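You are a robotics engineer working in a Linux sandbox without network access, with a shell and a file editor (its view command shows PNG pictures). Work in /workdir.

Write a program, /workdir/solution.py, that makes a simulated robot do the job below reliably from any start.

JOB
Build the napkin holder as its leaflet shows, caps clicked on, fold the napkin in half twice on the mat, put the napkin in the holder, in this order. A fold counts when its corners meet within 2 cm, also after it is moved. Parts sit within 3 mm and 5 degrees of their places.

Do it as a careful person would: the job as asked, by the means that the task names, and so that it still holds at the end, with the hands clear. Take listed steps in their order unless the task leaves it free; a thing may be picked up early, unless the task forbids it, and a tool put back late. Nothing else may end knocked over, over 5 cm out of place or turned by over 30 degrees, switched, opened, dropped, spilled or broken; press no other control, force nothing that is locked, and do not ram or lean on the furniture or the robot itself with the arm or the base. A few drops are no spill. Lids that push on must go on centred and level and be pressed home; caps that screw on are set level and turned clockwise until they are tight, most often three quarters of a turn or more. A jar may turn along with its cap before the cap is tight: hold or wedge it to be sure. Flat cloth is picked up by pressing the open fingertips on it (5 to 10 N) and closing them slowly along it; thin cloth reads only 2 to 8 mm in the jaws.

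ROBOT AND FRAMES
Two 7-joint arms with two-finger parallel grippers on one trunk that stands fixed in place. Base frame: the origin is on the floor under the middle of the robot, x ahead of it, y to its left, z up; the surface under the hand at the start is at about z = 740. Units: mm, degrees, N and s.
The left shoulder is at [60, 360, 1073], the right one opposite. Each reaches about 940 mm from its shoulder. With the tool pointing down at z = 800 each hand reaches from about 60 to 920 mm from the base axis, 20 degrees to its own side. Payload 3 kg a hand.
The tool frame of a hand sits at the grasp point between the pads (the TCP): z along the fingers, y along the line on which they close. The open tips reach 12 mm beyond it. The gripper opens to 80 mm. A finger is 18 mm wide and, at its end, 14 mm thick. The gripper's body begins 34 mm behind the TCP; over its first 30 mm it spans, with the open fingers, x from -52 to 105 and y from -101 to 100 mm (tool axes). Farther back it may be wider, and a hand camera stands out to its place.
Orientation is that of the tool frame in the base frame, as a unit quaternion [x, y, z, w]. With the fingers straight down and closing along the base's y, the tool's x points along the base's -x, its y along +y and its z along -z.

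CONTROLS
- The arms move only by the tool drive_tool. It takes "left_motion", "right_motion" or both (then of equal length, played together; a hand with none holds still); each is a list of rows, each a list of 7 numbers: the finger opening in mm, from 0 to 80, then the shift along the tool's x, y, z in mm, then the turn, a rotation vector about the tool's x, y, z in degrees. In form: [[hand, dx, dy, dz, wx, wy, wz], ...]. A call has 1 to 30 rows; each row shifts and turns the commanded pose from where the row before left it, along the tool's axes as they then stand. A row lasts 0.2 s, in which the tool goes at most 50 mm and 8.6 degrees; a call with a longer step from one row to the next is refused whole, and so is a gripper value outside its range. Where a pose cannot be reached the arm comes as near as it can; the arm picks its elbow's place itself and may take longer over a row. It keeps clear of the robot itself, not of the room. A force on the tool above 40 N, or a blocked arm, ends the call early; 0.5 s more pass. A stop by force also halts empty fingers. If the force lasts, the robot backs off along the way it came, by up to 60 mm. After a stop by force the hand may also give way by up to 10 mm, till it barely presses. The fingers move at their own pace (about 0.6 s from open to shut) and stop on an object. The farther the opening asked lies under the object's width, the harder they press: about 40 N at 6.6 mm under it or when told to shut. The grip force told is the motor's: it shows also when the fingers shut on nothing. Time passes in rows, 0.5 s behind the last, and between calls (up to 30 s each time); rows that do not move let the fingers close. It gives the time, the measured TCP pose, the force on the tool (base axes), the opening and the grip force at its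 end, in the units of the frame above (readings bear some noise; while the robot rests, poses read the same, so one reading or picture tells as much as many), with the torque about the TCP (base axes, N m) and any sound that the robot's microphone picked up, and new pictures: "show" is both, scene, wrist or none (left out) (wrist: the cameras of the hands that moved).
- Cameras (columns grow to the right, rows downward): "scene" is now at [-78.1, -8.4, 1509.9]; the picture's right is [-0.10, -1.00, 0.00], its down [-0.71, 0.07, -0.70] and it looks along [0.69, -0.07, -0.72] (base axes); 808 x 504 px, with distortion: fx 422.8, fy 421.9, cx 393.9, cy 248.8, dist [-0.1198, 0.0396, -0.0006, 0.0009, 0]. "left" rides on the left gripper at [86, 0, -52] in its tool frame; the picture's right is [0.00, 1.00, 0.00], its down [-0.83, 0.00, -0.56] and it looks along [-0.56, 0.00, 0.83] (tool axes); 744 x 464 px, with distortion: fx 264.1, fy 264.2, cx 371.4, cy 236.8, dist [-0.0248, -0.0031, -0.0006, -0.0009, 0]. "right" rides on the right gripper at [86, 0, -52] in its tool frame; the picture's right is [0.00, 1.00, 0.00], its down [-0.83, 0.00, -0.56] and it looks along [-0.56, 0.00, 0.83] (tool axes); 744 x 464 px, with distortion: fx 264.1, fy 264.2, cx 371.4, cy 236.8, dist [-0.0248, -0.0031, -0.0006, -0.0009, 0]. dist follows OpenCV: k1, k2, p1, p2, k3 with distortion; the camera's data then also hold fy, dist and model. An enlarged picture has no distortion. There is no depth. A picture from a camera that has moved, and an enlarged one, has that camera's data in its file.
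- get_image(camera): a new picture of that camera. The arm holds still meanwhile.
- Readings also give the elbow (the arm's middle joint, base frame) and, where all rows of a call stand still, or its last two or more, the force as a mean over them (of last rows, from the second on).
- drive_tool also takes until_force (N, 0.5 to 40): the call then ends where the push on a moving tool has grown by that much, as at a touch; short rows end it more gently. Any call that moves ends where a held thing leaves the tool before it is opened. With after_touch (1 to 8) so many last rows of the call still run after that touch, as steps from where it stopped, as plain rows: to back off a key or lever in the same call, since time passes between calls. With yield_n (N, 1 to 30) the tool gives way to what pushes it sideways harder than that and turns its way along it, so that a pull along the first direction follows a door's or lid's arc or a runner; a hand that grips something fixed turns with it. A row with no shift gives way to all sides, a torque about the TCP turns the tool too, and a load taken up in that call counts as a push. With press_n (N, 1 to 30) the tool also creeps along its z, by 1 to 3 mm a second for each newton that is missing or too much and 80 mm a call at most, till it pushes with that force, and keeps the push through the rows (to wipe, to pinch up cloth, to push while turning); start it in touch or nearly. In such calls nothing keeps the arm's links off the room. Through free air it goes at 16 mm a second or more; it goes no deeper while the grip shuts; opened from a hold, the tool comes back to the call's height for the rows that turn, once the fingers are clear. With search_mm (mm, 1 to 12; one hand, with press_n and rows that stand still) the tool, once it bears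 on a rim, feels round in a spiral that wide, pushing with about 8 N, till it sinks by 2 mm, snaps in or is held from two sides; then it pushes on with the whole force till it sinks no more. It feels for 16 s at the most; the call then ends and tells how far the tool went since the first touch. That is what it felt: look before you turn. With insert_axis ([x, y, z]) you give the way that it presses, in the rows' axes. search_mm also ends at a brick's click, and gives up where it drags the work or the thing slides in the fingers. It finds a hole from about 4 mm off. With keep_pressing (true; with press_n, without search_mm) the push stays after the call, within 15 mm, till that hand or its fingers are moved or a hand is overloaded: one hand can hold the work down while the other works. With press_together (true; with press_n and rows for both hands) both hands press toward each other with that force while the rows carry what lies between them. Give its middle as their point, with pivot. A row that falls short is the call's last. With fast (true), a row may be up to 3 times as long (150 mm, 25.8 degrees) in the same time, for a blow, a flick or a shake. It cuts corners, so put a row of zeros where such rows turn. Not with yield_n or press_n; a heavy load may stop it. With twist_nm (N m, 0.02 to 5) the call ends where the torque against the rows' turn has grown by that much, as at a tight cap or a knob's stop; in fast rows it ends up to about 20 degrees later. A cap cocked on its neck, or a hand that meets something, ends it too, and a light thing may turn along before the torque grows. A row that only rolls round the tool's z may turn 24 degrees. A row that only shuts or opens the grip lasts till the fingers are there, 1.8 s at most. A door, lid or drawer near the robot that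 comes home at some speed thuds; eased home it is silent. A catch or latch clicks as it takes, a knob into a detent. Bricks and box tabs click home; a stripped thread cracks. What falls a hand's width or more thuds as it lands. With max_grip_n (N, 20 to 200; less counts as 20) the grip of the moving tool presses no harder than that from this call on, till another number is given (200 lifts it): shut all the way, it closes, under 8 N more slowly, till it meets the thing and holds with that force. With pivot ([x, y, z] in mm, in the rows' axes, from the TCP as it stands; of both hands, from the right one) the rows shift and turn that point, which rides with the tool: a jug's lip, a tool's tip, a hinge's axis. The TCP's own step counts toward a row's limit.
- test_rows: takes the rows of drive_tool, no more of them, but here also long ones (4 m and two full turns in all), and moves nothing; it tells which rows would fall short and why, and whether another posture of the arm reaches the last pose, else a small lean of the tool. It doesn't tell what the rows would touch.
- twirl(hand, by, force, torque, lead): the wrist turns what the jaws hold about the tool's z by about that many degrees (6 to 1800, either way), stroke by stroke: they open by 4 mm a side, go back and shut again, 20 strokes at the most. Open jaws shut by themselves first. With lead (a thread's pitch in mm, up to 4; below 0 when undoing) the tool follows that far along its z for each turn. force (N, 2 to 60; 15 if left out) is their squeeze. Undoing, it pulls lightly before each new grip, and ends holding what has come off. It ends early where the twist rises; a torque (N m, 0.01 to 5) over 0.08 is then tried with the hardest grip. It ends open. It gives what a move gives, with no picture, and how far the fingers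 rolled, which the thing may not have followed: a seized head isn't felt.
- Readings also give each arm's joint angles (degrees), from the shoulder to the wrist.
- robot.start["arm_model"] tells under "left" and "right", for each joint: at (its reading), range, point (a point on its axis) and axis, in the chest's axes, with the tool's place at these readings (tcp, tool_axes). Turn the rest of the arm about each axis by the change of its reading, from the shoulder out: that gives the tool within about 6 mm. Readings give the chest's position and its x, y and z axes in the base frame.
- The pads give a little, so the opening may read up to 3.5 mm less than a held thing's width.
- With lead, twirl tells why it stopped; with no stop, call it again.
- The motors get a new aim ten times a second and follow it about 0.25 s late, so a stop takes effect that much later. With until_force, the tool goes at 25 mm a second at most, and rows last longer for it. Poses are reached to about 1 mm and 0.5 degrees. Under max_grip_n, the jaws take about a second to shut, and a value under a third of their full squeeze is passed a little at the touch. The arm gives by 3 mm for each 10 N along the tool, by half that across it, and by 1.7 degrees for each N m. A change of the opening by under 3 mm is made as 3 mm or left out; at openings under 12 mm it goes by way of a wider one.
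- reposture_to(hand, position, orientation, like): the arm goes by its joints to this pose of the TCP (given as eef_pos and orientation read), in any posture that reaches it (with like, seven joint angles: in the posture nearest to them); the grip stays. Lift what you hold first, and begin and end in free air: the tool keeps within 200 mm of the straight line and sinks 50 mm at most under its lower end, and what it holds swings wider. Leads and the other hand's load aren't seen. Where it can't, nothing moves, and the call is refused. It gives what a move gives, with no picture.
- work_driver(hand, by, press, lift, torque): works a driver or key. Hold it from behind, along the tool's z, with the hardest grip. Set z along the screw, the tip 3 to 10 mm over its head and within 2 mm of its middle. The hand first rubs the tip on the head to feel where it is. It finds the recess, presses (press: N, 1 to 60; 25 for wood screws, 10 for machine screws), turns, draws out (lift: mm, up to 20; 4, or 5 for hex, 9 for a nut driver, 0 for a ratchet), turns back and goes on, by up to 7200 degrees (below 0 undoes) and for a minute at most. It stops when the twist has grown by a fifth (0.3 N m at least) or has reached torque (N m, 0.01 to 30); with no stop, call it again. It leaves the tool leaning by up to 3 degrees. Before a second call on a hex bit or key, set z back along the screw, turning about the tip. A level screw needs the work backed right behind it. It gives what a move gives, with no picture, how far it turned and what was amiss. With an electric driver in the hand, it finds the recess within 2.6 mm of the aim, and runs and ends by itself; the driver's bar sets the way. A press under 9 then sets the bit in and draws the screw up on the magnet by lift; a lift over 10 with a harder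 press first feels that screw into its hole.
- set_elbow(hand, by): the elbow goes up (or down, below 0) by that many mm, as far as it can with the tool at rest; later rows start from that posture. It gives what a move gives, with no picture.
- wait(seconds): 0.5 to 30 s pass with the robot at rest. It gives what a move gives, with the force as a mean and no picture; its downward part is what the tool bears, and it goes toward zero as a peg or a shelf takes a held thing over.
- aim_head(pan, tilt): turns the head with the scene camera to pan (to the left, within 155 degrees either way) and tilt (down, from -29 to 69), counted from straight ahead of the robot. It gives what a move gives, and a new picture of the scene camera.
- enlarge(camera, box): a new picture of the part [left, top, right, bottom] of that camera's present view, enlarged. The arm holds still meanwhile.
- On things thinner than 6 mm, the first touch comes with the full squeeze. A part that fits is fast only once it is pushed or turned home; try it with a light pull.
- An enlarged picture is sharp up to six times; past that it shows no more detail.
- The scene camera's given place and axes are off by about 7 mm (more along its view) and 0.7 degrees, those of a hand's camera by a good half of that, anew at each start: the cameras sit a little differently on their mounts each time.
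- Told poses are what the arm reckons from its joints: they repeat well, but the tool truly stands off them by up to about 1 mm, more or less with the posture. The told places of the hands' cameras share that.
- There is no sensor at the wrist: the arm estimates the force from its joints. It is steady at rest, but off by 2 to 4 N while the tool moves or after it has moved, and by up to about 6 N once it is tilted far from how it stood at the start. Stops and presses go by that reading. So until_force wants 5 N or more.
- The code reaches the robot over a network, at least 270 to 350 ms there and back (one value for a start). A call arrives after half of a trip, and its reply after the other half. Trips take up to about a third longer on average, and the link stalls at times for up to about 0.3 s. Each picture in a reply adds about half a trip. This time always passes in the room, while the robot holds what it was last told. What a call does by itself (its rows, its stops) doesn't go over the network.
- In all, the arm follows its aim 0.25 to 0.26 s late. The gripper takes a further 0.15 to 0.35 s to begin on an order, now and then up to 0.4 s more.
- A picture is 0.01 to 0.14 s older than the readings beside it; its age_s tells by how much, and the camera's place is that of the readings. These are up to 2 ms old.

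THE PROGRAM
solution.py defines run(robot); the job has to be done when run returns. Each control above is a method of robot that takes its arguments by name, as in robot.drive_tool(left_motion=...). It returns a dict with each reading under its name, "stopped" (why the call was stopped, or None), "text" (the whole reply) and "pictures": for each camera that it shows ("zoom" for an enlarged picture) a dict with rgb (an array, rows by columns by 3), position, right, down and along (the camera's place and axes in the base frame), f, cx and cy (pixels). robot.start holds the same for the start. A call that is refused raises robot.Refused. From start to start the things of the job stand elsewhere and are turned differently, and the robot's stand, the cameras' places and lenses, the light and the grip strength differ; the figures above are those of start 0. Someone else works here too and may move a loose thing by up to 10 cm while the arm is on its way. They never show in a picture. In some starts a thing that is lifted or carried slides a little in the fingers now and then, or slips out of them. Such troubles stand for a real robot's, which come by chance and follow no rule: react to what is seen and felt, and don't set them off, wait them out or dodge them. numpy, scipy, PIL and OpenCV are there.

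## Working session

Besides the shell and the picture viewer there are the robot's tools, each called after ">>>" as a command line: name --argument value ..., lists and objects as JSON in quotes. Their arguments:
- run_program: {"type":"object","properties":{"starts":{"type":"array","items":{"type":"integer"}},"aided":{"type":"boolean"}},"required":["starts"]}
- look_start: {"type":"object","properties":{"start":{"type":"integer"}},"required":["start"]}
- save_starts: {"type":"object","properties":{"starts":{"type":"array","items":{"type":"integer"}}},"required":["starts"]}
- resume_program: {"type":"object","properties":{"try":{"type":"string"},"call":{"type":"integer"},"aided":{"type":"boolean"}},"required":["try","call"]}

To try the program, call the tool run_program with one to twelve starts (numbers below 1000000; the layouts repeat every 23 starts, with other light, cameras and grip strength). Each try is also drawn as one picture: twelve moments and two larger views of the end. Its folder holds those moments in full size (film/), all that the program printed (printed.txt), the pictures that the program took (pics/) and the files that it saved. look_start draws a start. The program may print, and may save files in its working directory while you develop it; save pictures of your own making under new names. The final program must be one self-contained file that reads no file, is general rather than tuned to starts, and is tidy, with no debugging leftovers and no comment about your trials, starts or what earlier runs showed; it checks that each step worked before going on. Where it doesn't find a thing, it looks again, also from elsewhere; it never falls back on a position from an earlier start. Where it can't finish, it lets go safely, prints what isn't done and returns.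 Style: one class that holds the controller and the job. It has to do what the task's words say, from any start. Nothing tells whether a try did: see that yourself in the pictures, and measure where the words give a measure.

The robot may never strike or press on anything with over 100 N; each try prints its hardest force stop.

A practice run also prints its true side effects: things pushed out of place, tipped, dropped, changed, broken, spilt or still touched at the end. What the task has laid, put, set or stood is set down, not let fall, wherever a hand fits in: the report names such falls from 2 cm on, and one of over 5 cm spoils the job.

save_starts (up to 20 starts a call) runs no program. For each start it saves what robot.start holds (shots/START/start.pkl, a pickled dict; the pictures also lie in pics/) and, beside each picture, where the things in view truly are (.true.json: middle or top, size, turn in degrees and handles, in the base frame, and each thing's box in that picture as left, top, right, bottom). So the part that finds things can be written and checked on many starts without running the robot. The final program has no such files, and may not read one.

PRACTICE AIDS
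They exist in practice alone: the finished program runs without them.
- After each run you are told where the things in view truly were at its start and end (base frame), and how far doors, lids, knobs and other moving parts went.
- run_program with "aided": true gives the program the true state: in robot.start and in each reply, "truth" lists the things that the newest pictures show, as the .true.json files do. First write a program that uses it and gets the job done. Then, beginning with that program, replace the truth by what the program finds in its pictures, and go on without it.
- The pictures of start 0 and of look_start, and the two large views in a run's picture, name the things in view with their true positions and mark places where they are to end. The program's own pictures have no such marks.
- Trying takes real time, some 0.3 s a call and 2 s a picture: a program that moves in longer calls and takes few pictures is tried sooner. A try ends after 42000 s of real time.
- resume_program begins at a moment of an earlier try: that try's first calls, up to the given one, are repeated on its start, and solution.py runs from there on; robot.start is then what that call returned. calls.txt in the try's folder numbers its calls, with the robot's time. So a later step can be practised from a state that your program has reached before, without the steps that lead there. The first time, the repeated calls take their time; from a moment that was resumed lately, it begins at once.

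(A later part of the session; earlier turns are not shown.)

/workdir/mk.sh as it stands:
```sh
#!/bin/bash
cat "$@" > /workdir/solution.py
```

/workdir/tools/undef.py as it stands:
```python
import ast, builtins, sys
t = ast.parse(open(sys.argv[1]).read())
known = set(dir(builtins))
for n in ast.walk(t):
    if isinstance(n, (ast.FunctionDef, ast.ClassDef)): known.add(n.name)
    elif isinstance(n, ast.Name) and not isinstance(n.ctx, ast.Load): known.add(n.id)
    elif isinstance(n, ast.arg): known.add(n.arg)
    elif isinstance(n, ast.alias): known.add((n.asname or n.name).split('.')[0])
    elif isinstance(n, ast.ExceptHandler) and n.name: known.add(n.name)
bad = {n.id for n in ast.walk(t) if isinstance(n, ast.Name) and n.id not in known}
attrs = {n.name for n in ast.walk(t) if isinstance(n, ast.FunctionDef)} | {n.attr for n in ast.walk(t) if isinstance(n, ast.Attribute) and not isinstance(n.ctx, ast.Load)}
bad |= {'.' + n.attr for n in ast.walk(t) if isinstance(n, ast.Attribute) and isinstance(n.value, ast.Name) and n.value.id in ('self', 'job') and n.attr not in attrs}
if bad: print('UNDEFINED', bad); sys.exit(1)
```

```bash
cd /workdir && cat src/00_head.py src/28_arm.py src/39_run.py; cat tools/rd.py; cat dev/w0.py dev/w2.py
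```

```text
"""Builds the napkin holder, folds the napkin twice on the mat and lays it in the holder."""
import contextlib
import functools
import itertools

import cv2
import numpy as np
from scipy import ndimage
from scipy.spatial.transform import Rotation

HANDS = ('left', 'right')
SIDE = {'left': 1, 'right': -1}
DOWN = np.diag([-1.0, 1.0, -1.0])
TABLE, TABLE_FRONT, MAT_HALF = 740.0, 285.0, 205.0

# The kit, in mm. Heights count from the underside of each part.
BASE_HALF, FLOOR, POST_AT, POST_HALF, POST_TOP, PEG_TOP = 123.0, 8.0, 110.1, 12.0, 48.0, 56.0
PANEL_HALF, PANEL_THICK, PANEL_HIGH, RACK_FLOOR, RACK_TOP = 103.0, 6.0, 39.0, 4.0, 16.0
CAP_RADIUS, CAP_SIDE, CAP_HIGH = 10.8, 11.0, 20.0

# Colours as (log R/B, log G*G/(R*B)), once the camera's cast is taken out.
COLOURS = {'table': (-0.09, 0.31), 'wood': (0.61, 0.17), 'mat': (0.60, -0.08),
           'blue': (-0.27, 0.13), 'white': (0.05, 0.01), 'check': (-0.18, -0.09)}

# The arms: limits of reach and wrist turn, and heights of the TCP.
MOST_STRETCH, MOST_TWIST = 705.0, 146.0
TRAVEL, HOVER = 900.0, 835.0

# How far inside the napkin's sides the hands gather one layer, gather two, and hold a crease: on the open side of
# its first fold, and on any other. Each hand then draws a crease of several layers outward by TAUT.
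GATHERING, HOLDING, TAUT = ((16.0, 16.0), (12.0, 3.0)), (12.0, 17.0), 3.0
NAPKIN, CREASE_DEPTH, DRAW = 336.0, 10.0, 34.0

# The hands lay the hanging napkin down along a path of (ahead, height). It starts shallow, so that the free edges
# trail instead of tucking under. A low drag at the end draws the layers even. The cloth then covers SPAN ahead.
DRAG = ((24, 16), (3, 16), (0, 19))
MAT_PATH = ((255, 178), (238, 161), (180, 145), (140, 124), (92, 86), (50, 48), (34, 22)) + DRAG
HOLDER_PATH = ((140, 185), (162, 178), (158, 162), (118, 146), (86, 120), (54, 84), (28, 46), (14, 22), (3, 16), (0, 19))
SPAN = (-15, 152)


# ---------------------------------------------------------------- the arms

def shoulder(hand):
    return vec(60, 360 * SIDE[hand], 1073)


def stretch(hand, pose):
    """The distance from the shoulder to the wrist joint with the tool at this pose."""
    fingers = pose[:3, 2]
    back = shoulder(hand) - pose[:3, 3] + 207 * fingers
    return norm(back - 88 * unit(back - (back @ fingers) * fingers))


def twist(hand, pose):
    """How far the wrist's last joint is from the middle of its range at this pose."""
    return wrap(SIDE[hand] * (yaw_and_lean(pose)[0] - bearing(pose[:3, 3] - shoulder(hand))) + 45)


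def strain(hand, pose):
    """A cost that grows as the arm nears its limits."""
    length, turned = stretch(hand, pose), abs(twist(hand, pose))
    if length > MOST_STRETCH or turned > MOST_TWIST:
        return np.inf
    return (max(0, length - 660, 320 - length) / 12) ** 2 + (max(0, turned - 100) / 20) ** 2 + length / 500


def within_reach(hand, pose):
    """The pose, drawn in toward the shoulder as far as needed."""
    while stretch(hand, pose) > MOST_STRETCH - 15:
        pose = shifted(pose, 5 * unit(at(shoulder(hand) - pose[:3, 3], 0)))
    return pose


def leaning(hand, point, yaw):
    """The tool at this point and yaw, leaning no more than the arm needs to reach it."""
    toward = bearing(point - shoulder(hand))
    return next((pose for pose in (tool(point, yaw, lean, toward) for lean in range(45))
                 if stretch(hand, pose) < MOST_STRETCH - 8), tool(point, yaw, 45, toward))


def way_point(hand, pose):
    """A pose as seven numbers that can be blended: position, yaw within the wrist's range, lean."""
    yaw = bearing(pose[:3, 3] - shoulder(hand)) + SIDE[hand] * (twist(hand, pose) - 45)
    return np.r_[pose[:3, 3], yaw, yaw_and_lean(pose)[1]]


def motion_rows(points, openings):
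    """The rows of drive_tool that lead through these way points."""
    poses = [frame(p[:3], turn(p[4:]) @ spin(p[3]) @ DOWN) for p in points]
    steps = [inverse(a) @ b for a, b in zip(poses, poses[1:])]
    return [np.r_[opening, step[:3, 3], rotvec_of(step[:3, :3])].tolist() for opening, step in zip(openings, steps)]


def misfit(one, other):
    """Distance and angle between two poses."""
    step = inverse(one) @ other
    return norm(step[:3, 3]), norm(rotvec_of(step[:3, :3]))


def surface_points(boxes):
    points = [np.zeros((0, 3))]
    for middle, half in boxes:
        axes = [np.linspace(-h, h, 2 + int(h / 4)) for h in half]
        grid = np.stack(np.meshgrid(*axes), -1).reshape(-1, 3)
        points.append(apply(middle, grid[(np.abs(grid) > half - 1e-6).any(1)]))
    return np.concatenate(points)


@functools.lru_cache(maxsize=None)
def room_around_hand(opening):
    """The distance to the hand on a 4 mm grid in the tool's frame, and where that grid begins."""
    grid = np.stack(np.mgrid[-80:133:4, -128:129:4, -260:41:4], -1)
    return distance_to_boxes(hand_boxes(opening), grid.reshape(-1, 3)).reshape(grid.shape[:3]), grid[0, 0, 0]


def crowding(pose, opening, obstacles):
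    """A cost that grows as the hand at this pose nears the obstacles."""
    distances, origin = room_around_hand(opening)
    room = ndimage.map_coordinates(distances, ((apply(inverse(pose), obstacles) - origin) / 4).T, order=1, cval=99).min(initial=99)
    return np.inf if room < 2 else (max(0, 14 - room) / 3) ** 2


def cheapest(options, extra_cost, enough=12):
    """Of (cost, option) pairs, the one that costs least with its extra cost. That is only worked out
    where it can matter, and only till there are enough workable options."""
    best = (np.inf, None)
    for cost, option in sorted(options, key=lambda pair: pair[0]):
        if cost >= best[0] or not enough:
            break
        cost += extra_cost(option)
        enough -= cost < np.inf
        best = min(best, (cost, option), key=lambda pair: pair[0])
    return best


def hand_pair(grip, half, height, ahead=0.0, roll=0.0):
    """The tools on either side of a frame on the table, with their cameras outward and their fingertips swung ahead
    by `roll` degrees. One that has to lean for its reach stands higher."""
    poses = {}
    for hand in HANDS:
        pose = leaning(hand, apply(grip, (ahead, SIDE[hand] * half, height)), yaw_of(grip) - 90 * SIDE[hand])
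        lift = 0.4 * norm(yaw_and_lean(pose)[1]) * (height < 50)
        poses[hand] = frame(pose[:3, 3] + (0, 0, lift), turn(-roll * grip[:3, 1]) @ pose[:3, :3])
    return poses


def pair_distance(grip, half, ahead=0.0):
    """How far from its shoulder the farther hand of such a pair is."""
    return max(norm((apply(grip, (ahead, SIDE[hand] * half, 0)) - shoulder(hand))[:2]) for hand in HANDS)


def arms_cost(poses):
    """A cost that grows as the wrists and forearms, taken as discs seen from above, near each other."""
    along, inward, radii = vec((0, 0, 50), (-88, 0, 55), (-88, 85, 45), (-200, 70, 40), (-300, 0, 60)).T
    discs = []
    for hand, pose in poses.items():
        flange = at(pose[:3, 3] - 207 * pose[:3, 2], 0)
        forearm = frame(flange, spin(bearing(flange - shoulder(hand)) - SIDE[hand] * 20))
        discs.append(apply(forearm, np.c_[along, -SIDE[hand] * inward, 0 * along]))
    room = (norm(discs[0][:, None] - discs[1]) - radii[:, None] - radii).min()
    return np.inf if room < 0 else (max(0, 30 - room) / 8) ** 2


def pair_cost(poses, opening, obstacles):
    return arms_cost(poses) + sum(crowding(pose, opening, obstacles) + strain(hand, pose) / 10 + (norm(yaw_and_lean(pose)[1]) / 12) ** 2
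                                  for hand, pose in poses.items())


def path_cost(release, way, path, half, obstacles):
    """The cost of the worst station as a pair of hands lays the napkin down and opens."""
    return max(pair_cost(hand_pair(release, half, height, way * ahead), 4 if ahead > 0 else 12, obstacles) for ahead, height in path)


def cloth_outline(release, way, half, far=SPAN[1]):
    """About where the napkin lies once it is released."""
    corners = ((SPAN[0], -1), (far, -1), (far, 1), (SPAN[0], 1))
    return apply(release, [(way * ahead, way * side * (half + HOLDING[1]), 0) for ahead, side in corners])

    # ------------------------------------------------------------ the whole job

    def left_to_do(self):
        counts = ((4 - len(self.seated), 'panel(s) to slot in'), (4 - len(self.clicked), 'cap(s) to click on'),
                  (2 - self.tidy_folds, 'fold(s) to make'), (1 - self.stowed, 'napkin to lay in the holder'))
        return ', '.join(f'{count} {what}' for count, what in counts if count)

    def run(self):
        try:
            self.persist(self.survey, lambda: len(self.mount) == 2, 3)
            self.build()
            self.fold_and_stow()
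        except (Trouble, self.robot.Refused) as trouble:
            print(trouble)
        try:
            self.free_hands()
            self.park(*HANDS)
        except (Trouble, self.robot.Refused) as trouble:
            print(trouble)
        print(f'Not done: {self.left_to_do()}.' if self.left_to_do() else 'Done.')


def run(robot):
    NapkinJob(robot).run()
from replay import *
def readings(L):
    R=[];cur={}
    for l in L: cur=dict(cur,**l[2]); R.append(cur)
    return R
def job_at(d,n,g=None):
    """A job with the state and readings after call n."""
    g=g or source(); L=load_log(d); job=g['NapkinJob'](Fake(d,0)); vars(job).update(pickle.loads(L[n-1][2]['state']))
    for k in range(n): job.reading.update(L[k][2])
    return job,g,L
import builtins
_short = {"a cap is in a tight spot": 'tight', "the cap isn't turned as it seemed to be": 'turned', "the cap isn't where it was": 'gone', 'a panel was in a tight spot': 'freed'}
def print(*a, **k):
    if k: return builtins.print(*a, **k)
    builtins.print(*[_short.get(str(x), str(x).replace('a move was stopped: stopped in ', '').replace('the ', '')[:44] if 'File "' not in str(x) else x) for x in a], end='; ')
def watch_panels(job):
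    find = job.find_stray
    def stray(colour):
        n = len(_LOG); r = find(colour)
        if r is not None:
            c = apply(r, (0, 0, 19.5)); t = min(things(job, 'lettered panel') + things(job, 'snowflake panel'), key=lambda t: norm(t['centre'] - c))
            print('stray@%d z%d t%d/%d e%d' % (len(_LOG), t['centre'][2], t['tilt'], np.degrees(np.arccos(r[2, 2])), norm(c - t['centre'])))
        return r
    job.find_stray = stray
def panels(job, tries=8):
    for colour, sides in (('blue', {1, 3}), ('white', {0, 2})):
        job.persist(lambda: job.fit_panel(colour, sides - job.seated), lambda: sides <= job.seated, tries)
def main(job):
    rng = np.random.default_rng(my_start()); slot = job.slot_in; done = set(); watch_panels(job)
    def drop(hand, seat):
        if len(job.seated) in done: print('OK'); return slot(hand, seat)
        done.add(len(job.seated))
        start = job.pose(hand); goal = raised(job.holder @ seat @ inverse(job.held[hand]), TRAVEL)
        if rng.random() < 0.3:
            job.move({hand: [raised(start, rng.uniform(830, 880))]}, step=10); job.grip[hand] = 24.0
            job.drive({hand: [shifted(job.pose(hand), vec(rng.uniform(-15, 15), rng.uniform(0, 30), 45))]}, step=15); builtins.print('\nLIFT', end=' ')
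        else:
            a, b = way_point(hand, raised(start, TRAVEL)), way_point(hand, goal); p = a + (b - a) * rng.uniform(0, 0.95) ** 2
            job.travel({hand: frame(p[:3], turn(p[4:]) @ spin(p[3]) @ DOWN)}); job.grip[hand] = 24.0; st = rng.uniform(6, 40); job.drive({hand: [shifted(job.pose(hand), 2.9 * st * unit(goal[:3, 3] - job.pose(hand)[:3, 3]))]}, step=st); builtins.print('\nCARRY', end=' ')
        job.grip[hand] = 0.0; raise Trouble('#%d' % len(_LOG))
    job.slot_in = drop
    job.persist(job.survey, lambda: len(job.mount) == 2, 3)
    try: panels(job, 10); print('ALL IN')
    except Trouble as t: print(t)
    job.free_hands(); job.park(*HANDS); job.call('aim_head', pan=150, tilt=-20)
```

```bash
cd /workdir && ./mk.sh src/*.py && python tools/undef.py solution.py; python -m py_compile solution.py && grep -n -i -E "pickle|open\(|_LOG|truth|debug|imwrite|start[0-9]" solution.py; cp -r src src_bak_ctx_g; cp solution.py fallback4.py; wc solution.py
```

```text
  2207  14275 117052 solution.py
```

>>> run_program --starts '[544,545,546,547,548,549,550,551,552,553,554,555]'

```text
start 544: the program ran to its end; ended at 741 s after 331 calls; force stops 0; side effects: none; picture: runs/279_start544/film.png
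truly, at the start (base frame, mm): holder middle [563.0, 23.0, 768.0], turned -88.0 degrees; snowflake panel middle [621.0, -145.0, 764.0], turned 1.0 degrees; lettered panel middle [622.0, -181.0, 764.0], turned 1.0 degrees; snowflake panel middle [622.0, -217.0, 764.0], turned 1.0 degrees; lettered panel middle [623.0, -253.0, 764.0], turned 1.0 degrees; snow cap middle [749.0, 15.0, 750.0], turned -96.0 degrees; snow cap middle [811.0, 28.0, 750.0], turned -123.0 degrees; snow cap middle [764.0, -142.0, 750.0], turned -39.0 degrees; snow cap middle [761.0, -87.0, 750.0], turned -137.0 degrees; napkin middle [671.0, 390.0, 741.0], its own corners [[451.0, 476.0, 741.0], [582.0, 170.0, 741.0], [889.0, 309.0, 741.0], [762.0, 601.0, 741.0]], 98% lying open; mat top [710.0, 360.0, 740.0], turned 90.0 degrees; holder top [563.0, 23.0, 748.0], turned 92.0 degrees; panel rest middle [622.0, -199.0, 748.0], turned -89.0 degrees; long snowflake arm middle [585.0, -372.0, 746.0], turned -3.0 degrees; long snowflake arm middle [735.0, -372.0, 746.0], turned 3.0 degrees; long snowflake arm middle [585.0, -438.0, 746.0], turned 1.0 degrees
truly, at the end (base frame, mm): holder middle [560.0, 18.0, 768.0], turned -87.0 degrees; snowflake panel middle [555.0, 128.0, 768.0], turned 3.0 degrees; lettered panel middle [671.0, 24.0, 768.0], turned 93.0 degrees; snowflake panel middle [566.0, -91.0, 768.0], turned 3.0 degrees; lettered panel middle [451.0, 14.0, 768.0], turned 93.0 degrees; snow cap middle [675.0, -86.0, 799.0], turned -66.0 degrees; snow cap middle [665.0, 133.0, 798.0], turned -124.0 degrees; snow cap middle [456.0, -96.0, 799.0], turned -29.0 degrees; snow cap middle [445.0, 123.0, 798.0], turned 143.0 degrees; napkin middle [556.0, 22.0, 750.0], its own corners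 [[633.0, 108.0, 751.0], [626.0, 106.0, 749.0], [629.0, 107.0, 750.0], [631.0, 104.0, 750.0]], 26% lying open; mat top [710.0, 360.0, 740.0], turned 90.0 degrees; holder top [560.0, 18.0, 748.0], turned 93.0 degrees; star ornament pack middle [550.0, 860.0, 778.0], turned -90.0 degrees; long snowflake arm middle [585.0, -570.0, 746.0], turned 3.0 degrees; snowflake ornament pack middle [650.0, 860.0, 778.0], turned -84.0 degrees; long snowflake arm middle [585.0, -504.0, 746.0], turned -2.0 degrees
Done.

start 545: the program ran to its end; ended at 731 s after 330 calls; force stops 0; side effects: none; picture: runs/279_start545/film.png
truly, at the start (base frame, mm): holder middle [540.0, -82.0, 768.0], turned 171.0 degrees; snowflake panel middle [627.0, -296.0, 764.0], turned 10.0 degrees; lettered panel middle [633.0, -332.0, 764.0], turned 10.0 degrees; snowflake panel middle [639.0, -367.0, 764.0], turned 10.0 degrees; lettered panel middle [646.0, -403.0, 764.0], turned 10.0 degrees; snow cap middle [714.0, -80.0, 750.0], turned -77.0 degrees; snow cap middle [758.0, -163.0, 750.0], turned 77.0 degrees; snow cap middle [793.0, -223.0, 750.0], turned 113.0 degrees; snow cap middle [794.0, -320.0, 750.0], turned -55.0 degrees; napkin middle [746.0, 308.0, 741.0], its own corners [[571.0, 468.0, 741.0], [585.0, 135.0, 741.0], [921.0, 155.0, 741.0], [907.0, 473.0, 741.0]], 97% lying open; mat top [710.0, 260.0, 740.0], turned 90.0 degrees; holder top [540.0, -82.0, 748.0], turned -9.0 degrees; panel rest middle [636.0, -349.0, 748.0], turned -80.0 degrees; long snowflake arm middle [585.0, -472.0, 746.0], turned -3.0 degrees; long snowflake arm middle [585.0, -538.0, 746.0], turned 1.0 degrees; long snowflake arm middle [735.0, -472.0, 746.0], turned 3.0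 degrees
truly, at the end (base frame, mm): holder middle [537.0, -82.0, 768.0], turned 172.0 degrees; snowflake panel middle [427.0, -67.0, 768.0], turned 82.0 degrees; lettered panel middle [522.0, -191.0, 768.0], turned -8.0 degrees; snowflake panel middle [646.0, -97.0, 768.0], turned 82.0 degrees; lettered panel middle [552.0, 27.0, 768.0], turned -8.0 degrees; snow cap middle [443.0, 42.0, 798.0], turned -27.0 degrees; snow cap middle [631.0, -206.0, 798.0], turned 68.0 degrees; snow cap middle [413.0, -176.0, 798.0], turned 143.0 degrees; snow cap middle [661.0, 12.0, 798.0], turned -21.0 degrees; napkin middle [539.0, -81.0, 750.0], its own corners [[631.0, -11.0, 751.0], [625.0, -12.0, 749.0], [627.0, -12.0, 750.0], [628.0, -15.0, 750.0]], 26% lying open; mat top [710.0, 260.0, 740.0], turned 90.0 degrees; holder top [537.0, -82.0, 748.0], turned -8.0 degrees; star ornament pack middle [550.0, 760.0, 778.0], turned -90.0 degrees; long snowflake arm middle [585.0, -670.0, 746.0], turned 3.0 degrees; long snowflake arm middle [585.0, -604.0, 746.0], turned -2.0 degrees; snowflake ornament pack middle [650.0, 760.0, 778.0], turned -84.0 degrees
the jaws missed the part
Done.

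start 546: the program ran to its end; ended at 735 s after 327 calls; force stops 0; side effects: none; picture: runs/279_start546/film.png
truly, at the start (base frame, mm): holder middle [563.0, -137.0, 768.0], turned -103.0 degrees; snowflake panel middle [566.0, -339.0, 764.0], turned 1.0 degrees; lettered panel middle [566.0, -375.0, 764.0], turned 1.0 degrees; snowflake panel middle [567.0, -411.0, 764.0], turned 1.0 degrees; lettered panel middle [568.0, -447.0, 764.0], turned 1.0 degrees; snow cap middle [796.0, -26.0, 750.0], turned -103.0 degrees; snow cap middle [748.0, -106.0, 750.0], turned 128.0 degrees; snow cap middle [752.0, -238.0, 750.0], turned -106.0 degrees; snow cap middle [717.0, -315.0, 750.0], turned -76.0 degrees; napkin middle [715.0, 263.0, 741.0], its own corners [[525.0, 403.0, 741.0], [572.0, 73.0, 741.0], [905.0, 128.0, 741.0], [858.0, 444.0, 741.0]], 98% lying open; mat top [710.0, 210.0, 740.0], turned 90.0 degrees; holder top [563.0, -137.0, 748.0], turned 77.0 degrees; panel rest middle [567.0, -393.0, 748.0], turned -89.0 degrees; long snowflake arm middle [585.0, -522.0, 746.0], turned -3.0 degrees; long snowflake arm middle [585.0, -588.0, 746.0], turned 1.0 degrees; long snowflake arm middle [735.0, -522.0, 746.0], turned 3.0 degrees
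truly, at the end (base frame, mm): holder middle [557.0, -143.0, 768.0], turned -101.0 degrees; snowflake panel middle [535.0, -251.0, 768.0], turned -11.0 degrees; lettered panel middle [450.0, -121.0, 768.0], turned 79.0 degrees; snowflake panel middle [579.0, -35.0, 768.0], turned -11.0 degrees; lettered panel middle [666.0, -165.0, 768.0], turned 79.0 degrees; snow cap middle [687.0, -57.0, 798.0], turned -64.0 degrees; snow cap middle [471.0, -14.0, 799.0], turned 168.0 degrees; snow cap middle [428.0, -229.0, 799.0], turned 133.0 degrees; snow cap middle [643.0, -273.0, 798.0], turned -66.0 degrees; napkin middle [559.0, -140.0, 750.0], its own corners [[654.0, -76.0, 751.0], [649.0, -76.0, 749.0], [652.0, -77.0, 749.0], [652.0, -78.0, 750.0]], 26% lying open; mat top [710.0, 210.0, 740.0], turned 90.0 degrees; holder top [557.0, -143.0, 748.0], turned 79.0 degrees; star ornament pack middle [550.0, 710.0, 778.0], turned -90.0 degrees; long snowflake arm middle [585.0, -720.0, 746.0], turned 3.0 degrees; long snowflake arm middle [585.0, -654.0, 746.0], turned -2.0 degrees; snowflake ornament pack middle [650.0, 710.0, 778.0], turned -84.0 degrees
Done.

start 547: the program ran to its end; ended at 723 s after 327 calls; force stops 0; side effects: none; picture: runs/279_start547/film.png
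truly, at the start (base frame, mm): holder middle [610.0, -100.0, 768.0], turned -88.0 degrees; snowflake panel middle [564.0, -292.0, 764.0], turned 3.0 degrees; lettered panel middle [566.0, -328.0, 764.0], turned 3.0 degrees; snowflake panel middle [568.0, -364.0, 764.0], turned 3.0 degrees; lettered panel middle [570.0, -400.0, 764.0], turned 3.0 degrees; snow cap middle [768.0, -99.0, 750.0], turned -75.0 degrees; snow cap middle [806.0, -148.0, 750.0], turned -164.0 degrees; snow cap middle [722.0, -349.0, 750.0], turned -90.0 degrees; snow cap middle [786.0, -252.0, 750.0], turned -52.0 degrees; napkin middle [680.0, 281.0, 741.0], its own corners [[533.0, 466.0, 741.0], [493.0, 135.0, 741.0], [828.0, 101.0, 741.0], [865.0, 418.0, 741.0]], 98% lying open; mat top [710.0, 260.0, 740.0], turned 90.0 degrees; holder top [610.0, -100.0, 748.0], turned 92.0 degrees; panel rest middle [567.0, -346.0, 748.0], turned -87.0 degrees; long snowflake arm middle [585.0, -472.0, 746.0], turned -3.0 degrees; long snowflake arm middle [735.0, -472.0, 746.0], turned 3.0 degrees; long snowflake arm middle [585.0, -538.0, 746.0], turned 1.0 degrees
truly, at the end (base frame, mm): holder middle [608.0, -104.0, 768.0], turned -88.0 degrees; snowflake panel middle [604.0, 6.0, 768.0], turned 2.0 degrees; lettered panel middle [499.0, -108.0, 768.0], turned 92.0 degrees; snowflake panel middle [612.0, -214.0, 768.0], turned 2.0 degrees; lettered panel middle [718.0, -101.0, 768.0], turned 92.0 degrees; snow cap middle [502.0, -218.0, 798.0], turned -55.0 degrees; snow cap middle [715.0, 9.0, 798.0], turned 146.0 degrees; snow cap middle [722.0, -211.0, 798.0], turned -73.0 degrees; snow cap middle [495.0, 2.0, 799.0], turned -22.0 degrees; napkin middle [610.0, -104.0, 750.0], its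 own corners [[689.0, -21.0, 751.0], [685.0, -22.0, 749.0], [686.0, -22.0, 749.0], [687.0, -26.0, 750.0]], 25% lying open; mat top [710.0, 260.0, 740.0], turned 90.0 degrees; holder top [608.0, -104.0, 748.0], turned 92.0 degrees; star ornament pack middle [550.0, 760.0, 778.0], turned -90.0 degrees; long snowflake arm middle [585.0, -670.0, 746.0], turned 3.0 degrees; long snowflake arm middle [585.0, -604.0, 746.0], turned -2.0 degrees; snowflake ornament pack middle [650.0, 760.0, 778.0], turned -84.0 degrees
the jaws don't hold the napkin
Done.

start 548: the program ran to its end; ended at 755 s after 339 calls; force stops 0; side effects: none; picture: runs/279_start548/film.png
truly, at the start (base frame, mm): holder middle [596.0, -92.0, 768.0], turned -87.0 degrees; snowflake panel middle [583.0, -257.0, 764.0], turned 0.0 degrees; lettered panel middle [583.0, -293.0, 764.0], turned 0.0 degrees; snowflake panel middle [583.0, -329.0, 764.0], turned 0.0 degrees; lettered panel middle [583.0, -365.0, 764.0], turned 0.0 degrees; snow cap middle [809.0, 44.0, 750.0], turned -147.0 degrees; snow cap middle [781.0, -103.0, 750.0], turned -62.0 degrees; snow cap middle [737.0, -302.0, 750.0], turned 151.0 degrees; snow cap middle [791.0, -217.0, 750.0], turned 111.0 degrees; napkin middle [683.0, 304.0, 741.0], its own corners [[492.0, 444.0, 741.0], [542.0, 114.0, 741.0], [873.0, 171.0, 741.0], [825.0, 486.0, 741.0]], 98% lying open; mat top [710.0, 260.0, 740.0], turned 90.0 degrees; holder top [596.0, -92.0, 748.0], turned 93.0 degrees; panel rest middle [583.0, -311.0, 748.0], turned -90.0 degrees; long snowflake arm middle [585.0, -472.0, 746.0], turned -3.0 degrees; long snowflake arm middle [735.0, -472.0, 746.0], turned 3.0 degrees; napkin holder leaflet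 middle [944.0, -165.0, 873.0], turned -90.0 degrees
truly, at the end (base frame, mm): holder middle [593.0, -100.0, 768.0], turned -87.0 degrees; snowflake panel middle [587.0, 10.0, 768.0], turned 3.0 degrees; lettered panel middle [703.0, -95.0, 768.0], turned 93.0 degrees; snowflake panel middle [598.0, -211.0, 768.0], turned 3.0 degrees; lettered panel middle [483.0, -105.0, 768.0], turned 93.0 degrees; snow cap middle [697.0, 15.0, 798.0], turned -158.0 degrees; snow cap middle [708.0, -205.0, 799.0], turned 127.0 degrees; snow cap middle [488.0, -216.0, 798.0], turned -169.0 degrees; snow cap middle [477.0, 4.0, 799.0], turned 131.0 degrees; napkin middle [594.0, -96.0, 750.0], its own corners [[672.0, -12.0, 751.0], [667.0, -13.0, 749.0], [669.0, -13.0, 750.0], [670.0, -15.0, 750.0]], 26% lying open; mat top [710.0, 260.0, 740.0], turned 90.0 degrees; holder top [593.0, -100.0, 748.0], turned 93.0 degrees; star ornament pack middle [550.0, 760.0, 778.0], turned -90.0 degrees; long snowflake arm middle [585.0, -670.0, 746.0], turned 3.0 degrees; long snowflake arm middle [585.0, -604.0, 746.0], turned -2.0 degrees; snowflake ornament pack middle [650.0, 760.0, 778.0], turned -84.0 degrees
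Done.

start 549: the program ran to its end; ended at 874 s after 394 calls; force stops 0; side effects: none; picture: runs/279_start549/film.png
truly, at the start (base frame, mm): holder middle [583.0, -13.0, 768.0], turned -89.0 degrees; snowflake panel middle [632.0, -189.0, 764.0], turned -1.0 degrees; lettered panel middle [632.0, -225.0, 764.0], turned -1.0 degrees; snowflake panel middle [631.0, -261.0, 764.0], turned -1.0 degrees; lettered panel middle [631.0, -297.0, 764.0], turned -1.0 degrees; snow cap middle [798.0, -161.0, 750.0], turned -34.0 degrees; snow cap middle [748.0, 87.0, 750.0], turned -34.0 degrees; snow cap middle [804.0, -2.0, 750.0], turned -66.0 degrees; snow cap middle [756.0, -131.0, 750.0], turned -89.0 degrees; napkin middle [740.0, 376.0, 741.0], its own corners [[532.0, 490.0, 741.0], [624.0, 170.0, 741.0], [946.0, 269.0, 741.0], [858.0, 574.0, 741.0]], 98% lying open; mat top [710.0, 360.0, 740.0], turned 90.0 degrees; holder top [583.0, -13.0, 748.0], turned 91.0 degrees; panel rest middle [632.0, -243.0, 748.0], turned -91.0 degrees; long snowflake arm middle [585.0, -372.0, 746.0], turned -3.0 degrees; long snowflake arm middle [585.0, -438.0, 746.0], turned 1.0 degrees; long snowflake arm middle [735.0, -372.0, 746.0], turned 3.0 degrees
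truly, at the end (base frame, mm): holder middle [578.0, -21.0, 768.0], turned -88.0 degrees; snowflake panel middle [575.0, 89.0, 768.0], turned 2.0 degrees; lettered panel middle [688.0, -17.0, 768.0], turned 92.0 degrees; snowflake panel middle [581.0, -131.0, 768.0], turned 2.0 degrees; lettered panel middle [468.0, -24.0, 768.0], turned 92.0 degrees; snow cap middle [691.0, -127.0, 798.0], turned -34.0 degrees; snow cap middle [465.0, 86.0, 798.0], turned -89.0 degrees; snow cap middle [471.0, -134.0, 798.0], turned 135.0 degrees; snow cap middle [685.0, 93.0, 798.0], turned 8.0 degrees; napkin middle [579.0, -20.0, 750.0], its own corners [[659.0, 62.0, 751.0], [652.0, 62.0, 749.0], [657.0, 61.0, 749.0], [657.0, 59.0, 750.0]], 27% lying open; mat top [710.0, 360.0, 740.0], turned 90.0 degrees; holder top [578.0, -21.0, 748.0], turned 92.0 degrees; star ornament pack middle [550.0, 860.0, 778.0], turned -90.0 degrees; long snowflake arm middle [585.0, -570.0, 746.0], turned 3.0 degrees; snowflake ornament pack middle [650.0, 860.0, 778.0], turned -84.0 degrees; long snowflake arm middle [585.0, -504.0, 746.0], turned -2.0 degrees
a move was stopped: stopped in row 4 (right hand): the held thing left the tool; the commanded pose is now the measured one
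a move was stopped: stopped in row 5 (right hand): the held thing left the tool; the commanded pose is now the measured one
the cap has shifted in the fingers
Done.

start 550: the program ran to its end; ended at 800 s after 368 calls; force stops 0; side effects: none; picture: runs/279_start550/film.png
truly, at the start (base frame, mm): holder middle [543.0, -66.0, 768.0], turned 1.0 degrees; snowflake panel middle [558.0, -259.0, 764.0], turned 3.0 degrees; lettered panel middle [560.0, -295.0, 764.0], turned 3.0 degrees; snowflake panel middle [561.0, -331.0, 764.0], turned 3.0 degrees; lettered panel middle [563.0, -367.0, 764.0], turned 3.0 degrees; snow cap middle [708.0, -292.0, 750.0], turned -33.0 degrees; snow cap middle [763.0, -139.0, 750.0], turned 83.0 degrees; snow cap middle [693.0, -234.0, 750.0], turned -83.0 degrees; snow cap middle [739.0, -215.0, 750.0], turned 70.0 degrees; napkin middle [691.0, 334.0, 741.0], its own corners [[564.0, 533.0, 741.0], [490.0, 208.0, 741.0], [820.0, 140.0, 741.0], [889.0, 451.0, 741.0]], 98% lying open; mat top [710.0, 260.0, 740.0], turned 90.0 degrees; holder top [543.0, -66.0, 748.0], turned -179.0 degrees; panel rest middle [560.0, -313.0, 748.0], turned -87.0 degrees; long snowflake arm middle [585.0, -472.0, 746.0], turned -3.0 degrees; napkin holder leaflet middle [932.0, -132.0, 873.0], turned -90.0 degrees; long snowflake arm middle [735.0, -472.0, 746.0], turned 3.0 degrees
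truly, at the end (base frame, mm): holder middle [538.0, -71.0, 768.0], turned 0.0 degrees; snowflake panel middle [649.0, -70.0, 768.0], turned 90.0 degrees; lettered panel middle [539.0, -180.0, 768.0], turned 0.0 degrees; snowflake panel middle [428.0, -71.0, 768.0], turned 90.0 degrees; lettered panel middle [537.0, 40.0, 768.0], turned 0.0 degrees; snow cap middle [648.0, 40.0, 799.0], turned 4.0 degrees; snow cap middle [428.0, 39.0, 798.0], turned 113.0 degrees; snow cap middle [429.0, -181.0, 798.0], turned -34.0 degrees; snow cap middle [649.0, -180.0, 799.0], turned 80.0 degrees; napkin middle [532.0, -68.0, 751.0], its own corners [[615.0, 14.0, 752.0], [606.0, 9.0, 749.0], [611.0, 11.0, 749.0], [612.0, 11.0, 751.0]], 25% lying open; mat top [710.0, 260.0, 740.0], turned 90.0 degrees; holder top [538.0, -71.0, 748.0], turned -180.0 degrees; star ornament pack middle [550.0, 760.0, 778.0], turned -90.0 degrees; long snowflake arm middle [585.0, -670.0, 746.0], turned 3.0 degrees; long snowflake arm middle [585.0, -604.0, 746.0], turned -2.0 degrees; snowflake ornament pack middle [650.0, 760.0, 778.0], turned -84.0 degrees
a move was stopped: stopped in row 4 (right hand): the held thing left the tool; the commanded pose is now the measured one
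the cap has shifted in the fingers
Done.

start 551: the program ran to its end; ended at 765 s after 339 calls; force stops 0; side effects: none; picture: runs/279_start551/film.png
truly, at the start (base frame, mm): holder middle [552.0, 15.0, 768.0], turned -90.0 degrees; snowflake panel middle [624.0, -185.0, 764.0], turned 7.0 degrees; lettered panel middle [628.0, -221.0, 764.0], turned 7.0 degrees; snowflake panel middle [633.0, -256.0, 764.0], turned 7.0 degrees; lettered panel middle [637.0, -292.0, 764.0], turned 7.0 degrees; snow cap middle [754.0, 8.0, 750.0], turned -136.0 degrees; snow cap middle [736.0, -58.0, 750.0], turned 61.0 degrees; snow cap middle [788.0, -140.0, 750.0], turned -112.0 degrees; snow cap middle [807.0, -231.0, 750.0], turned 27.0 degrees; napkin middle [719.0, 405.0, 741.0], its own corners [[491.0, 471.0, 741.0], [652.0, 180.0, 741.0], [943.0, 346.0, 741.0], [791.0, 624.0, 741.0]], 98% lying open; mat top [710.0, 360.0, 740.0], turned 90.0 degrees; holder top [552.0, 15.0, 748.0], turned 90.0 degrees; panel rest middle [630.0, -238.0, 748.0], turned -83.0 degrees; long snowflake arm middle [585.0, -372.0, 746.0], turned -3.0 degrees; long snowflake arm middle [585.0, -438.0, 746.0], turned 1.0 degrees; long snowflake arm middle [735.0, -372.0, 746.0], turned 3.0 degrees
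truly, at the end (base frame, mm): holder middle [551.0, 4.0, 768.0], turned -90.0 degrees; snowflake panel middle [550.0, 114.0, 768.0], turned 0.0 degrees; lettered panel middle [441.0, 4.0, 768.0], turned 90.0 degrees; snowflake panel middle [551.0, -106.0, 768.0], turned 0.0 degrees; lettered panel middle [661.0, 5.0, 768.0], turned 90.0 degrees; snow cap middle [441.0, 114.0, 799.0], turned 14.0 degrees; snow cap middle [440.0, -106.0, 798.0], turned 92.0 degrees; snow cap middle [661.0, 114.0, 798.0], turned -92.0 degrees; snow cap middle [661.0, -106.0, 799.0], turned 46.0 degrees; napkin middle [546.0, 4.0, 751.0], its own corners [[628.0, 84.0, 751.0], [619.0, 82.0, 749.0], [625.0, 85.0, 750.0], [626.0, 81.0, 750.0]], 25% lying open; mat top [710.0, 360.0, 740.0], turned 90.0 degrees; holder top [551.0, 4.0, 748.0], turned 90.0 degrees; star ornament pack middle [550.0, 860.0, 778.0], turned -90.0 degrees; long snowflake arm middle [585.0, -570.0, 746.0], turned 3.0 degrees; snowflake ornament pack middle [650.0, 860.0, 778.0], turned -84.0 degrees; long snowflake arm middle [585.0, -504.0, 746.0], turned -2.0 degrees
Done.

start 552: the program ran to its end; ended at 672 s after 322 calls; force stops 0; side effects: none; picture: runs/279_start552/film.png
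truly, at the start (base frame, mm): holder middle [559.0, -224.0, 768.0], turned -90.0 degrees; snowflake panel middle [542.0, -397.0, 764.0], turned -5.0 degrees; lettered panel middle [539.0, -433.0, 764.0], turned -5.0 degrees; snowflake panel middle [536.0, -469.0, 764.0], turned -5.0 degrees; lettered panel middle [533.0, -505.0, 764.0], turned -5.0 degrees; snow cap middle [799.0, -343.0, 750.0], turned -120.0 degrees; snow cap middle [808.0, -161.0, 750.0], turned -72.0 degrees; snow cap middle [744.0, -294.0, 750.0], turned -70.0 degrees; snow cap middle [723.0, -126.0, 750.0], turned 54.0 degrees; napkin middle [725.0, 180.0, 741.0], its own corners [[540.0, 328.0, 741.0], [576.0, -4.0, 741.0], [910.0, 40.0, 741.0], [874.0, 356.0, 741.0]], 98% lying open; mat top [710.0, 110.0, 740.0], turned 90.0 degrees; holder top [559.0, -224.0, 748.0], turned 90.0 degrees; panel rest middle [537.0, -451.0, 748.0], turned -95.0 degrees; long snowflake arm middle [585.0, -622.0, 746.0], turned -3.0 degrees; long snowflake arm middle [585.0, -688.0, 746.0], turned 1.0 degrees; long snowflake arm middle [735.0, -622.0, 746.0], turned 3.0 degrees
truly, at the end (base frame, mm): holder middle [555.0, -230.0, 768.0], turned -92.0 degrees; snowflake panel middle [552.0, -340.0, 768.0], turned -2.0 degrees; lettered panel middle [445.0, -226.0, 768.0], turned 88.0 degrees; snowflake panel middle [557.0, -120.0, 768.0], turned -2.0 degrees; lettered panel middle [665.0, -233.0, 768.0], turned 88.0 degrees; snow cap middle [448.0, -117.0, 798.0], turned -92.0 degrees; snow cap middle [441.0, -337.0, 798.0], turned 45.0 degrees; snow cap middle [668.0, -123.0, 798.0], turned -51.0 degrees; snow cap middle [661.0, -343.0, 798.0], turned 33.0 degrees; napkin middle [557.0, -226.0,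 750.0], its own corners [[641.0, -147.0, 751.0], [635.0, -148.0, 749.0], [639.0, -150.0, 749.0], [639.0, -151.0, 750.0]], 26% lying open; mat top [710.0, 110.0, 740.0], turned 90.0 degrees; holder top [555.0, -230.0, 748.0], turned 88.0 degrees; star ornament pack middle [550.0, 610.0, 778.0], turned -90.0 degrees; long snowflake arm middle [585.0, -688.0, 746.0], turned 1.0 degrees; long snowflake arm middle [585.0, -754.0, 746.0], turned -2.0 degrees; long snowflake arm middle [585.0, -622.0, 746.0], turned -3.0 degrees
Done.

start 553: the program ran to its end; ended at 973 s after 416 calls; force stops 0; side effects: none; picture: runs/279_start553/film.png
truly, at the start (base frame, mm): holder middle [623.0, 6.0, 768.0], turned -85.0 degrees; snowflake panel middle [591.0, -191.0, 764.0], turned -7.0 degrees; lettered panel middle [587.0, -227.0, 764.0], turned -7.0 degrees; snowflake panel middle [582.0, -263.0, 764.0], turned -7.0 degrees; lettered panel middle [578.0, -298.0, 764.0], turned -7.0 degrees; snow cap middle [791.0, -140.0, 750.0], turned -171.0 degrees; snow cap middle [801.0, 12.0, 750.0], turned -178.0 degrees; snow cap middle [788.0, -35.0, 750.0], turned -100.0 degrees; snow cap middle [792.0, -245.0, 750.0], turned 100.0 degrees; napkin middle [692.0, 366.0, 741.0], its own corners [[490.0, 489.0, 741.0], [566.0, 165.0, 741.0], [892.0, 248.0, 741.0], [818.0, 559.0, 741.0]], 98% lying open; mat top [710.0, 360.0, 740.0], turned 90.0 degrees; holder top [623.0, 6.0, 748.0], turned 95.0 degrees; panel rest middle [585.0, -245.0, 748.0], turned -97.0 degrees; long snowflake arm middle [585.0, -372.0, 746.0], turned -3.0 degrees; long snowflake arm middle [735.0, -372.0, 746.0], turned 3.0 degrees; long snowflake arm middle [585.0, -438.0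, 746.0], turned 1.0 degrees
truly, at the end (base frame, mm): holder middle [620.0, -6.0, 768.0], turned -85.0 degrees; snowflake panel middle [610.0, 104.0, 768.0], turned 5.0 degrees; lettered panel middle [730.0, 3.0, 768.0], turned 95.0 degrees; snowflake panel middle [630.0, -116.0, 768.0], turned 5.0 degrees; lettered panel middle [510.0, -16.0, 768.0], turned 95.0 degrees; snow cap middle [520.0, -125.0, 798.0], turned -134.0 degrees; snow cap middle [501.0, 94.0, 799.0], turned 152.0 degrees; snow cap middle [720.0, 113.0, 798.0], turned 53.0 degrees; snow cap middle [739.0, -106.0, 799.0], turned 111.0 degrees; napkin middle [621.0, -5.0, 750.0], its own corners [[694.0, 84.0, 750.0], [688.0, 83.0, 749.0], [692.0, 82.0, 749.0], [693.0, 79.0, 750.0]], 26% lying open; mat top [710.0, 360.0, 740.0], turned 90.0 degrees; holder top [620.0, -6.0, 748.0], turned 95.0 degrees; star ornament pack middle [550.0, 860.0, 778.0], turned -90.0 degrees; long snowflake arm middle [585.0, -570.0, 746.0], turned 3.0 degrees; snowflake ornament pack middle [650.0, 860.0, 778.0], turned -84.0 degrees; long snowflake arm middle [585.0, -504.0, 746.0], turned -2.0 degrees
a cap is in a tight spot
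the cap isn't where it was
the cap isn't where it was
the jaws missed the part
Done.

start 554: the program ran to its end; ended at 667 s after 318 calls; force stops 0; side effects: none; picture: runs/279_start554/film.png
truly, at the start (base frame, mm): holder middle [652.0, -169.0, 768.0], turned -93.0 degrees; snowflake panel middle [558.0, -382.0, 764.0], turned 32.0 degrees; lettered panel middle [577.0, -412.0, 764.0], turned 32.0 degrees; snowflake panel middle [596.0, -442.0, 764.0], turned 32.0 degrees; lettered panel middle [616.0, -473.0, 764.0], turned 32.0 degrees; snow cap middle [818.0, -60.0, 750.0], turned 67.0 degrees; snow cap middle [816.0, -185.0, 750.0], turned -79.0 degrees; snow cap middle [755.0, -360.0, 750.0], turned 159.0 degrees; snow cap middle [797.0, -477.0, 750.0], turned 21.0 degrees; napkin middle [695.0, 201.0, 741.0], its own corners [[529.0, 369.0, 741.0], [525.0, 36.0, 741.0], [861.0, 38.0, 741.0], [864.0, 357.0, 741.0]], 98% lying open; mat top [710.0, 160.0, 740.0], turned 90.0 degrees; holder top [652.0, -169.0, 748.0], turned 87.0 degrees; panel rest middle [587.0, -427.0, 748.0], turned -58.0 degrees; long snowflake arm middle [585.0, -572.0, 746.0], turned -3.0 degrees; long snowflake arm middle [585.0, -638.0, 746.0], turned 1.0 degrees; long snowflake arm middle [735.0, -572.0, 746.0], turned 3.0 degrees
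truly, at the end (base frame, mm): holder middle [648.0, -178.0, 768.0], turned -93.0 degrees; snowflake panel middle [641.0, -288.0, 768.0], turned -3.0 degrees; lettered panel middle [538.0, -171.0, 768.0], turned 87.0 degrees; snowflake panel middle [654.0, -68.0, 768.0], turned -3.0 degrees; lettered panel middle [758.0, -185.0, 768.0], turned 87.0 degrees; snow cap middle [532.0, -282.0, 799.0], turned 46.0 degrees; snow cap middle [764.0, -75.0, 798.0], turned -53.0 degrees; snow cap middle [544.0, -62.0, 798.0], turned -101.0 degrees; snow cap middle [751.0, -294.0, 798.0], turned 40.0 degrees; napkin middle [649.0, -176.0, 750.0], its own corners [[735.0, -99.0, 752.0], [729.0, -101.0, 749.0], [732.0, -100.0, 750.0], [732.0, -102.0, 751.0]], 26% lying open; mat top [710.0, 160.0, 740.0], turned 90.0 degrees; holder top [648.0, -178.0, 748.0], turned 87.0 degrees; star ornament pack middle [550.0, 660.0, 778.0], turned -90.0 degrees; long snowflake arm middle [585.0, -704.0, 746.0], turned -2.0 degrees; long snowflake arm middle [585.0, -638.0, 746.0], turned 1.0 degrees; long snowflake arm middle [585.0, -770.0, 746.0], turned 3.0 degrees
Done.

start 555: the program ran to its end; ended at 915 s after 411 calls; force stops 0; side effects: none; picture: runs/279_start555/film.png
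truly, at the start (base frame, mm): holder middle [586.0, 24.0, 768.0], turned -92.0 degrees; snowflake panel middle [652.0, -188.0, 764.0], turned -30.0 degrees; lettered panel middle [634.0, -219.0, 764.0], turned -30.0 degrees; snowflake panel middle [616.0, -250.0, 764.0], turned -30.0 degrees; lettered panel middle [598.0, -282.0, 764.0], turned -30.0 degrees; snow cap middle [815.0, 125.0, 750.0], turned 83.0 degrees; snow cap middle [769.0, 58.0, 750.0], turned -125.0 degrees; snow cap middle [773.0, -55.0, 750.0], turned 3.0 degrees; snow cap middle [790.0, -113.0, 750.0], turned 80.0 degrees; napkin middle [710.0, 361.0, 741.0], its own corners [[525.0, 508.0, 741.0], [560.0, 177.0, 741.0], [894.0, 219.0, 741.0], [859.0, 536.0, 741.0]], 98% lying open; mat top [710.0, 360.0, 740.0], turned 90.0 degrees; holder top [586.0, 24.0, 748.0], turned 88.0 degrees; panel rest middle [625.0, -235.0, 748.0], turned -120.0 degrees; long snowflake arm middle [585.0, -372.0, 746.0], turned -3.0 degrees; long snowflake arm middle [735.0, -372.0, 746.0], turned 3.0 degrees; long snowflake arm middle [585.0, -438.0, 746.0], turned 1.0 degrees
truly, at the end (base frame, mm): holder middle [586.0, 19.0, 768.0], turned -93.0 degrees; snowflake panel middle [591.0, 128.0, 768.0], turned -3.0 degrees; lettered panel middle [697.0, 13.0, 768.0], turned 87.0 degrees; snowflake panel middle [582.0, -92.0, 768.0], turned -3.0 degrees; lettered panel middle [477.0, 24.0, 768.0], turned 87.0 degrees; snow cap middle [701.0, 123.0, 799.0], turned -168.0 degrees; snow cap middle [481.0, 134.0, 798.0], turned 44.0 degrees; snow cap middle [471.0, -86.0, 798.0], turned -128.0 degrees; snow cap middle [691.0, -96.0, 798.0], turned 78.0 degrees; napkin middle [588.0, 20.0, 750.0], its own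 corners [[672.0, 99.0, 752.0], [668.0, 96.0, 749.0], [670.0, 97.0, 750.0], [670.0, 96.0, 751.0]], 26% lying open; mat top [710.0, 360.0, 740.0], turned 90.0 degrees; holder top [586.0, 19.0, 748.0], turned 87.0 degrees; star ornament pack middle [550.0, 860.0, 778.0], turned -90.0 degrees; long snowflake arm middle [585.0, -570.0, 746.0], turned 3.0 degrees; snowflake ornament pack middle [650.0, 860.0, 778.0], turned -84.0 degrees; long snowflake arm middle [585.0, -504.0, 746.0], turned -2.0 degrees
the jaws missed the part
the part can't be lined up with the holder
Done.
```

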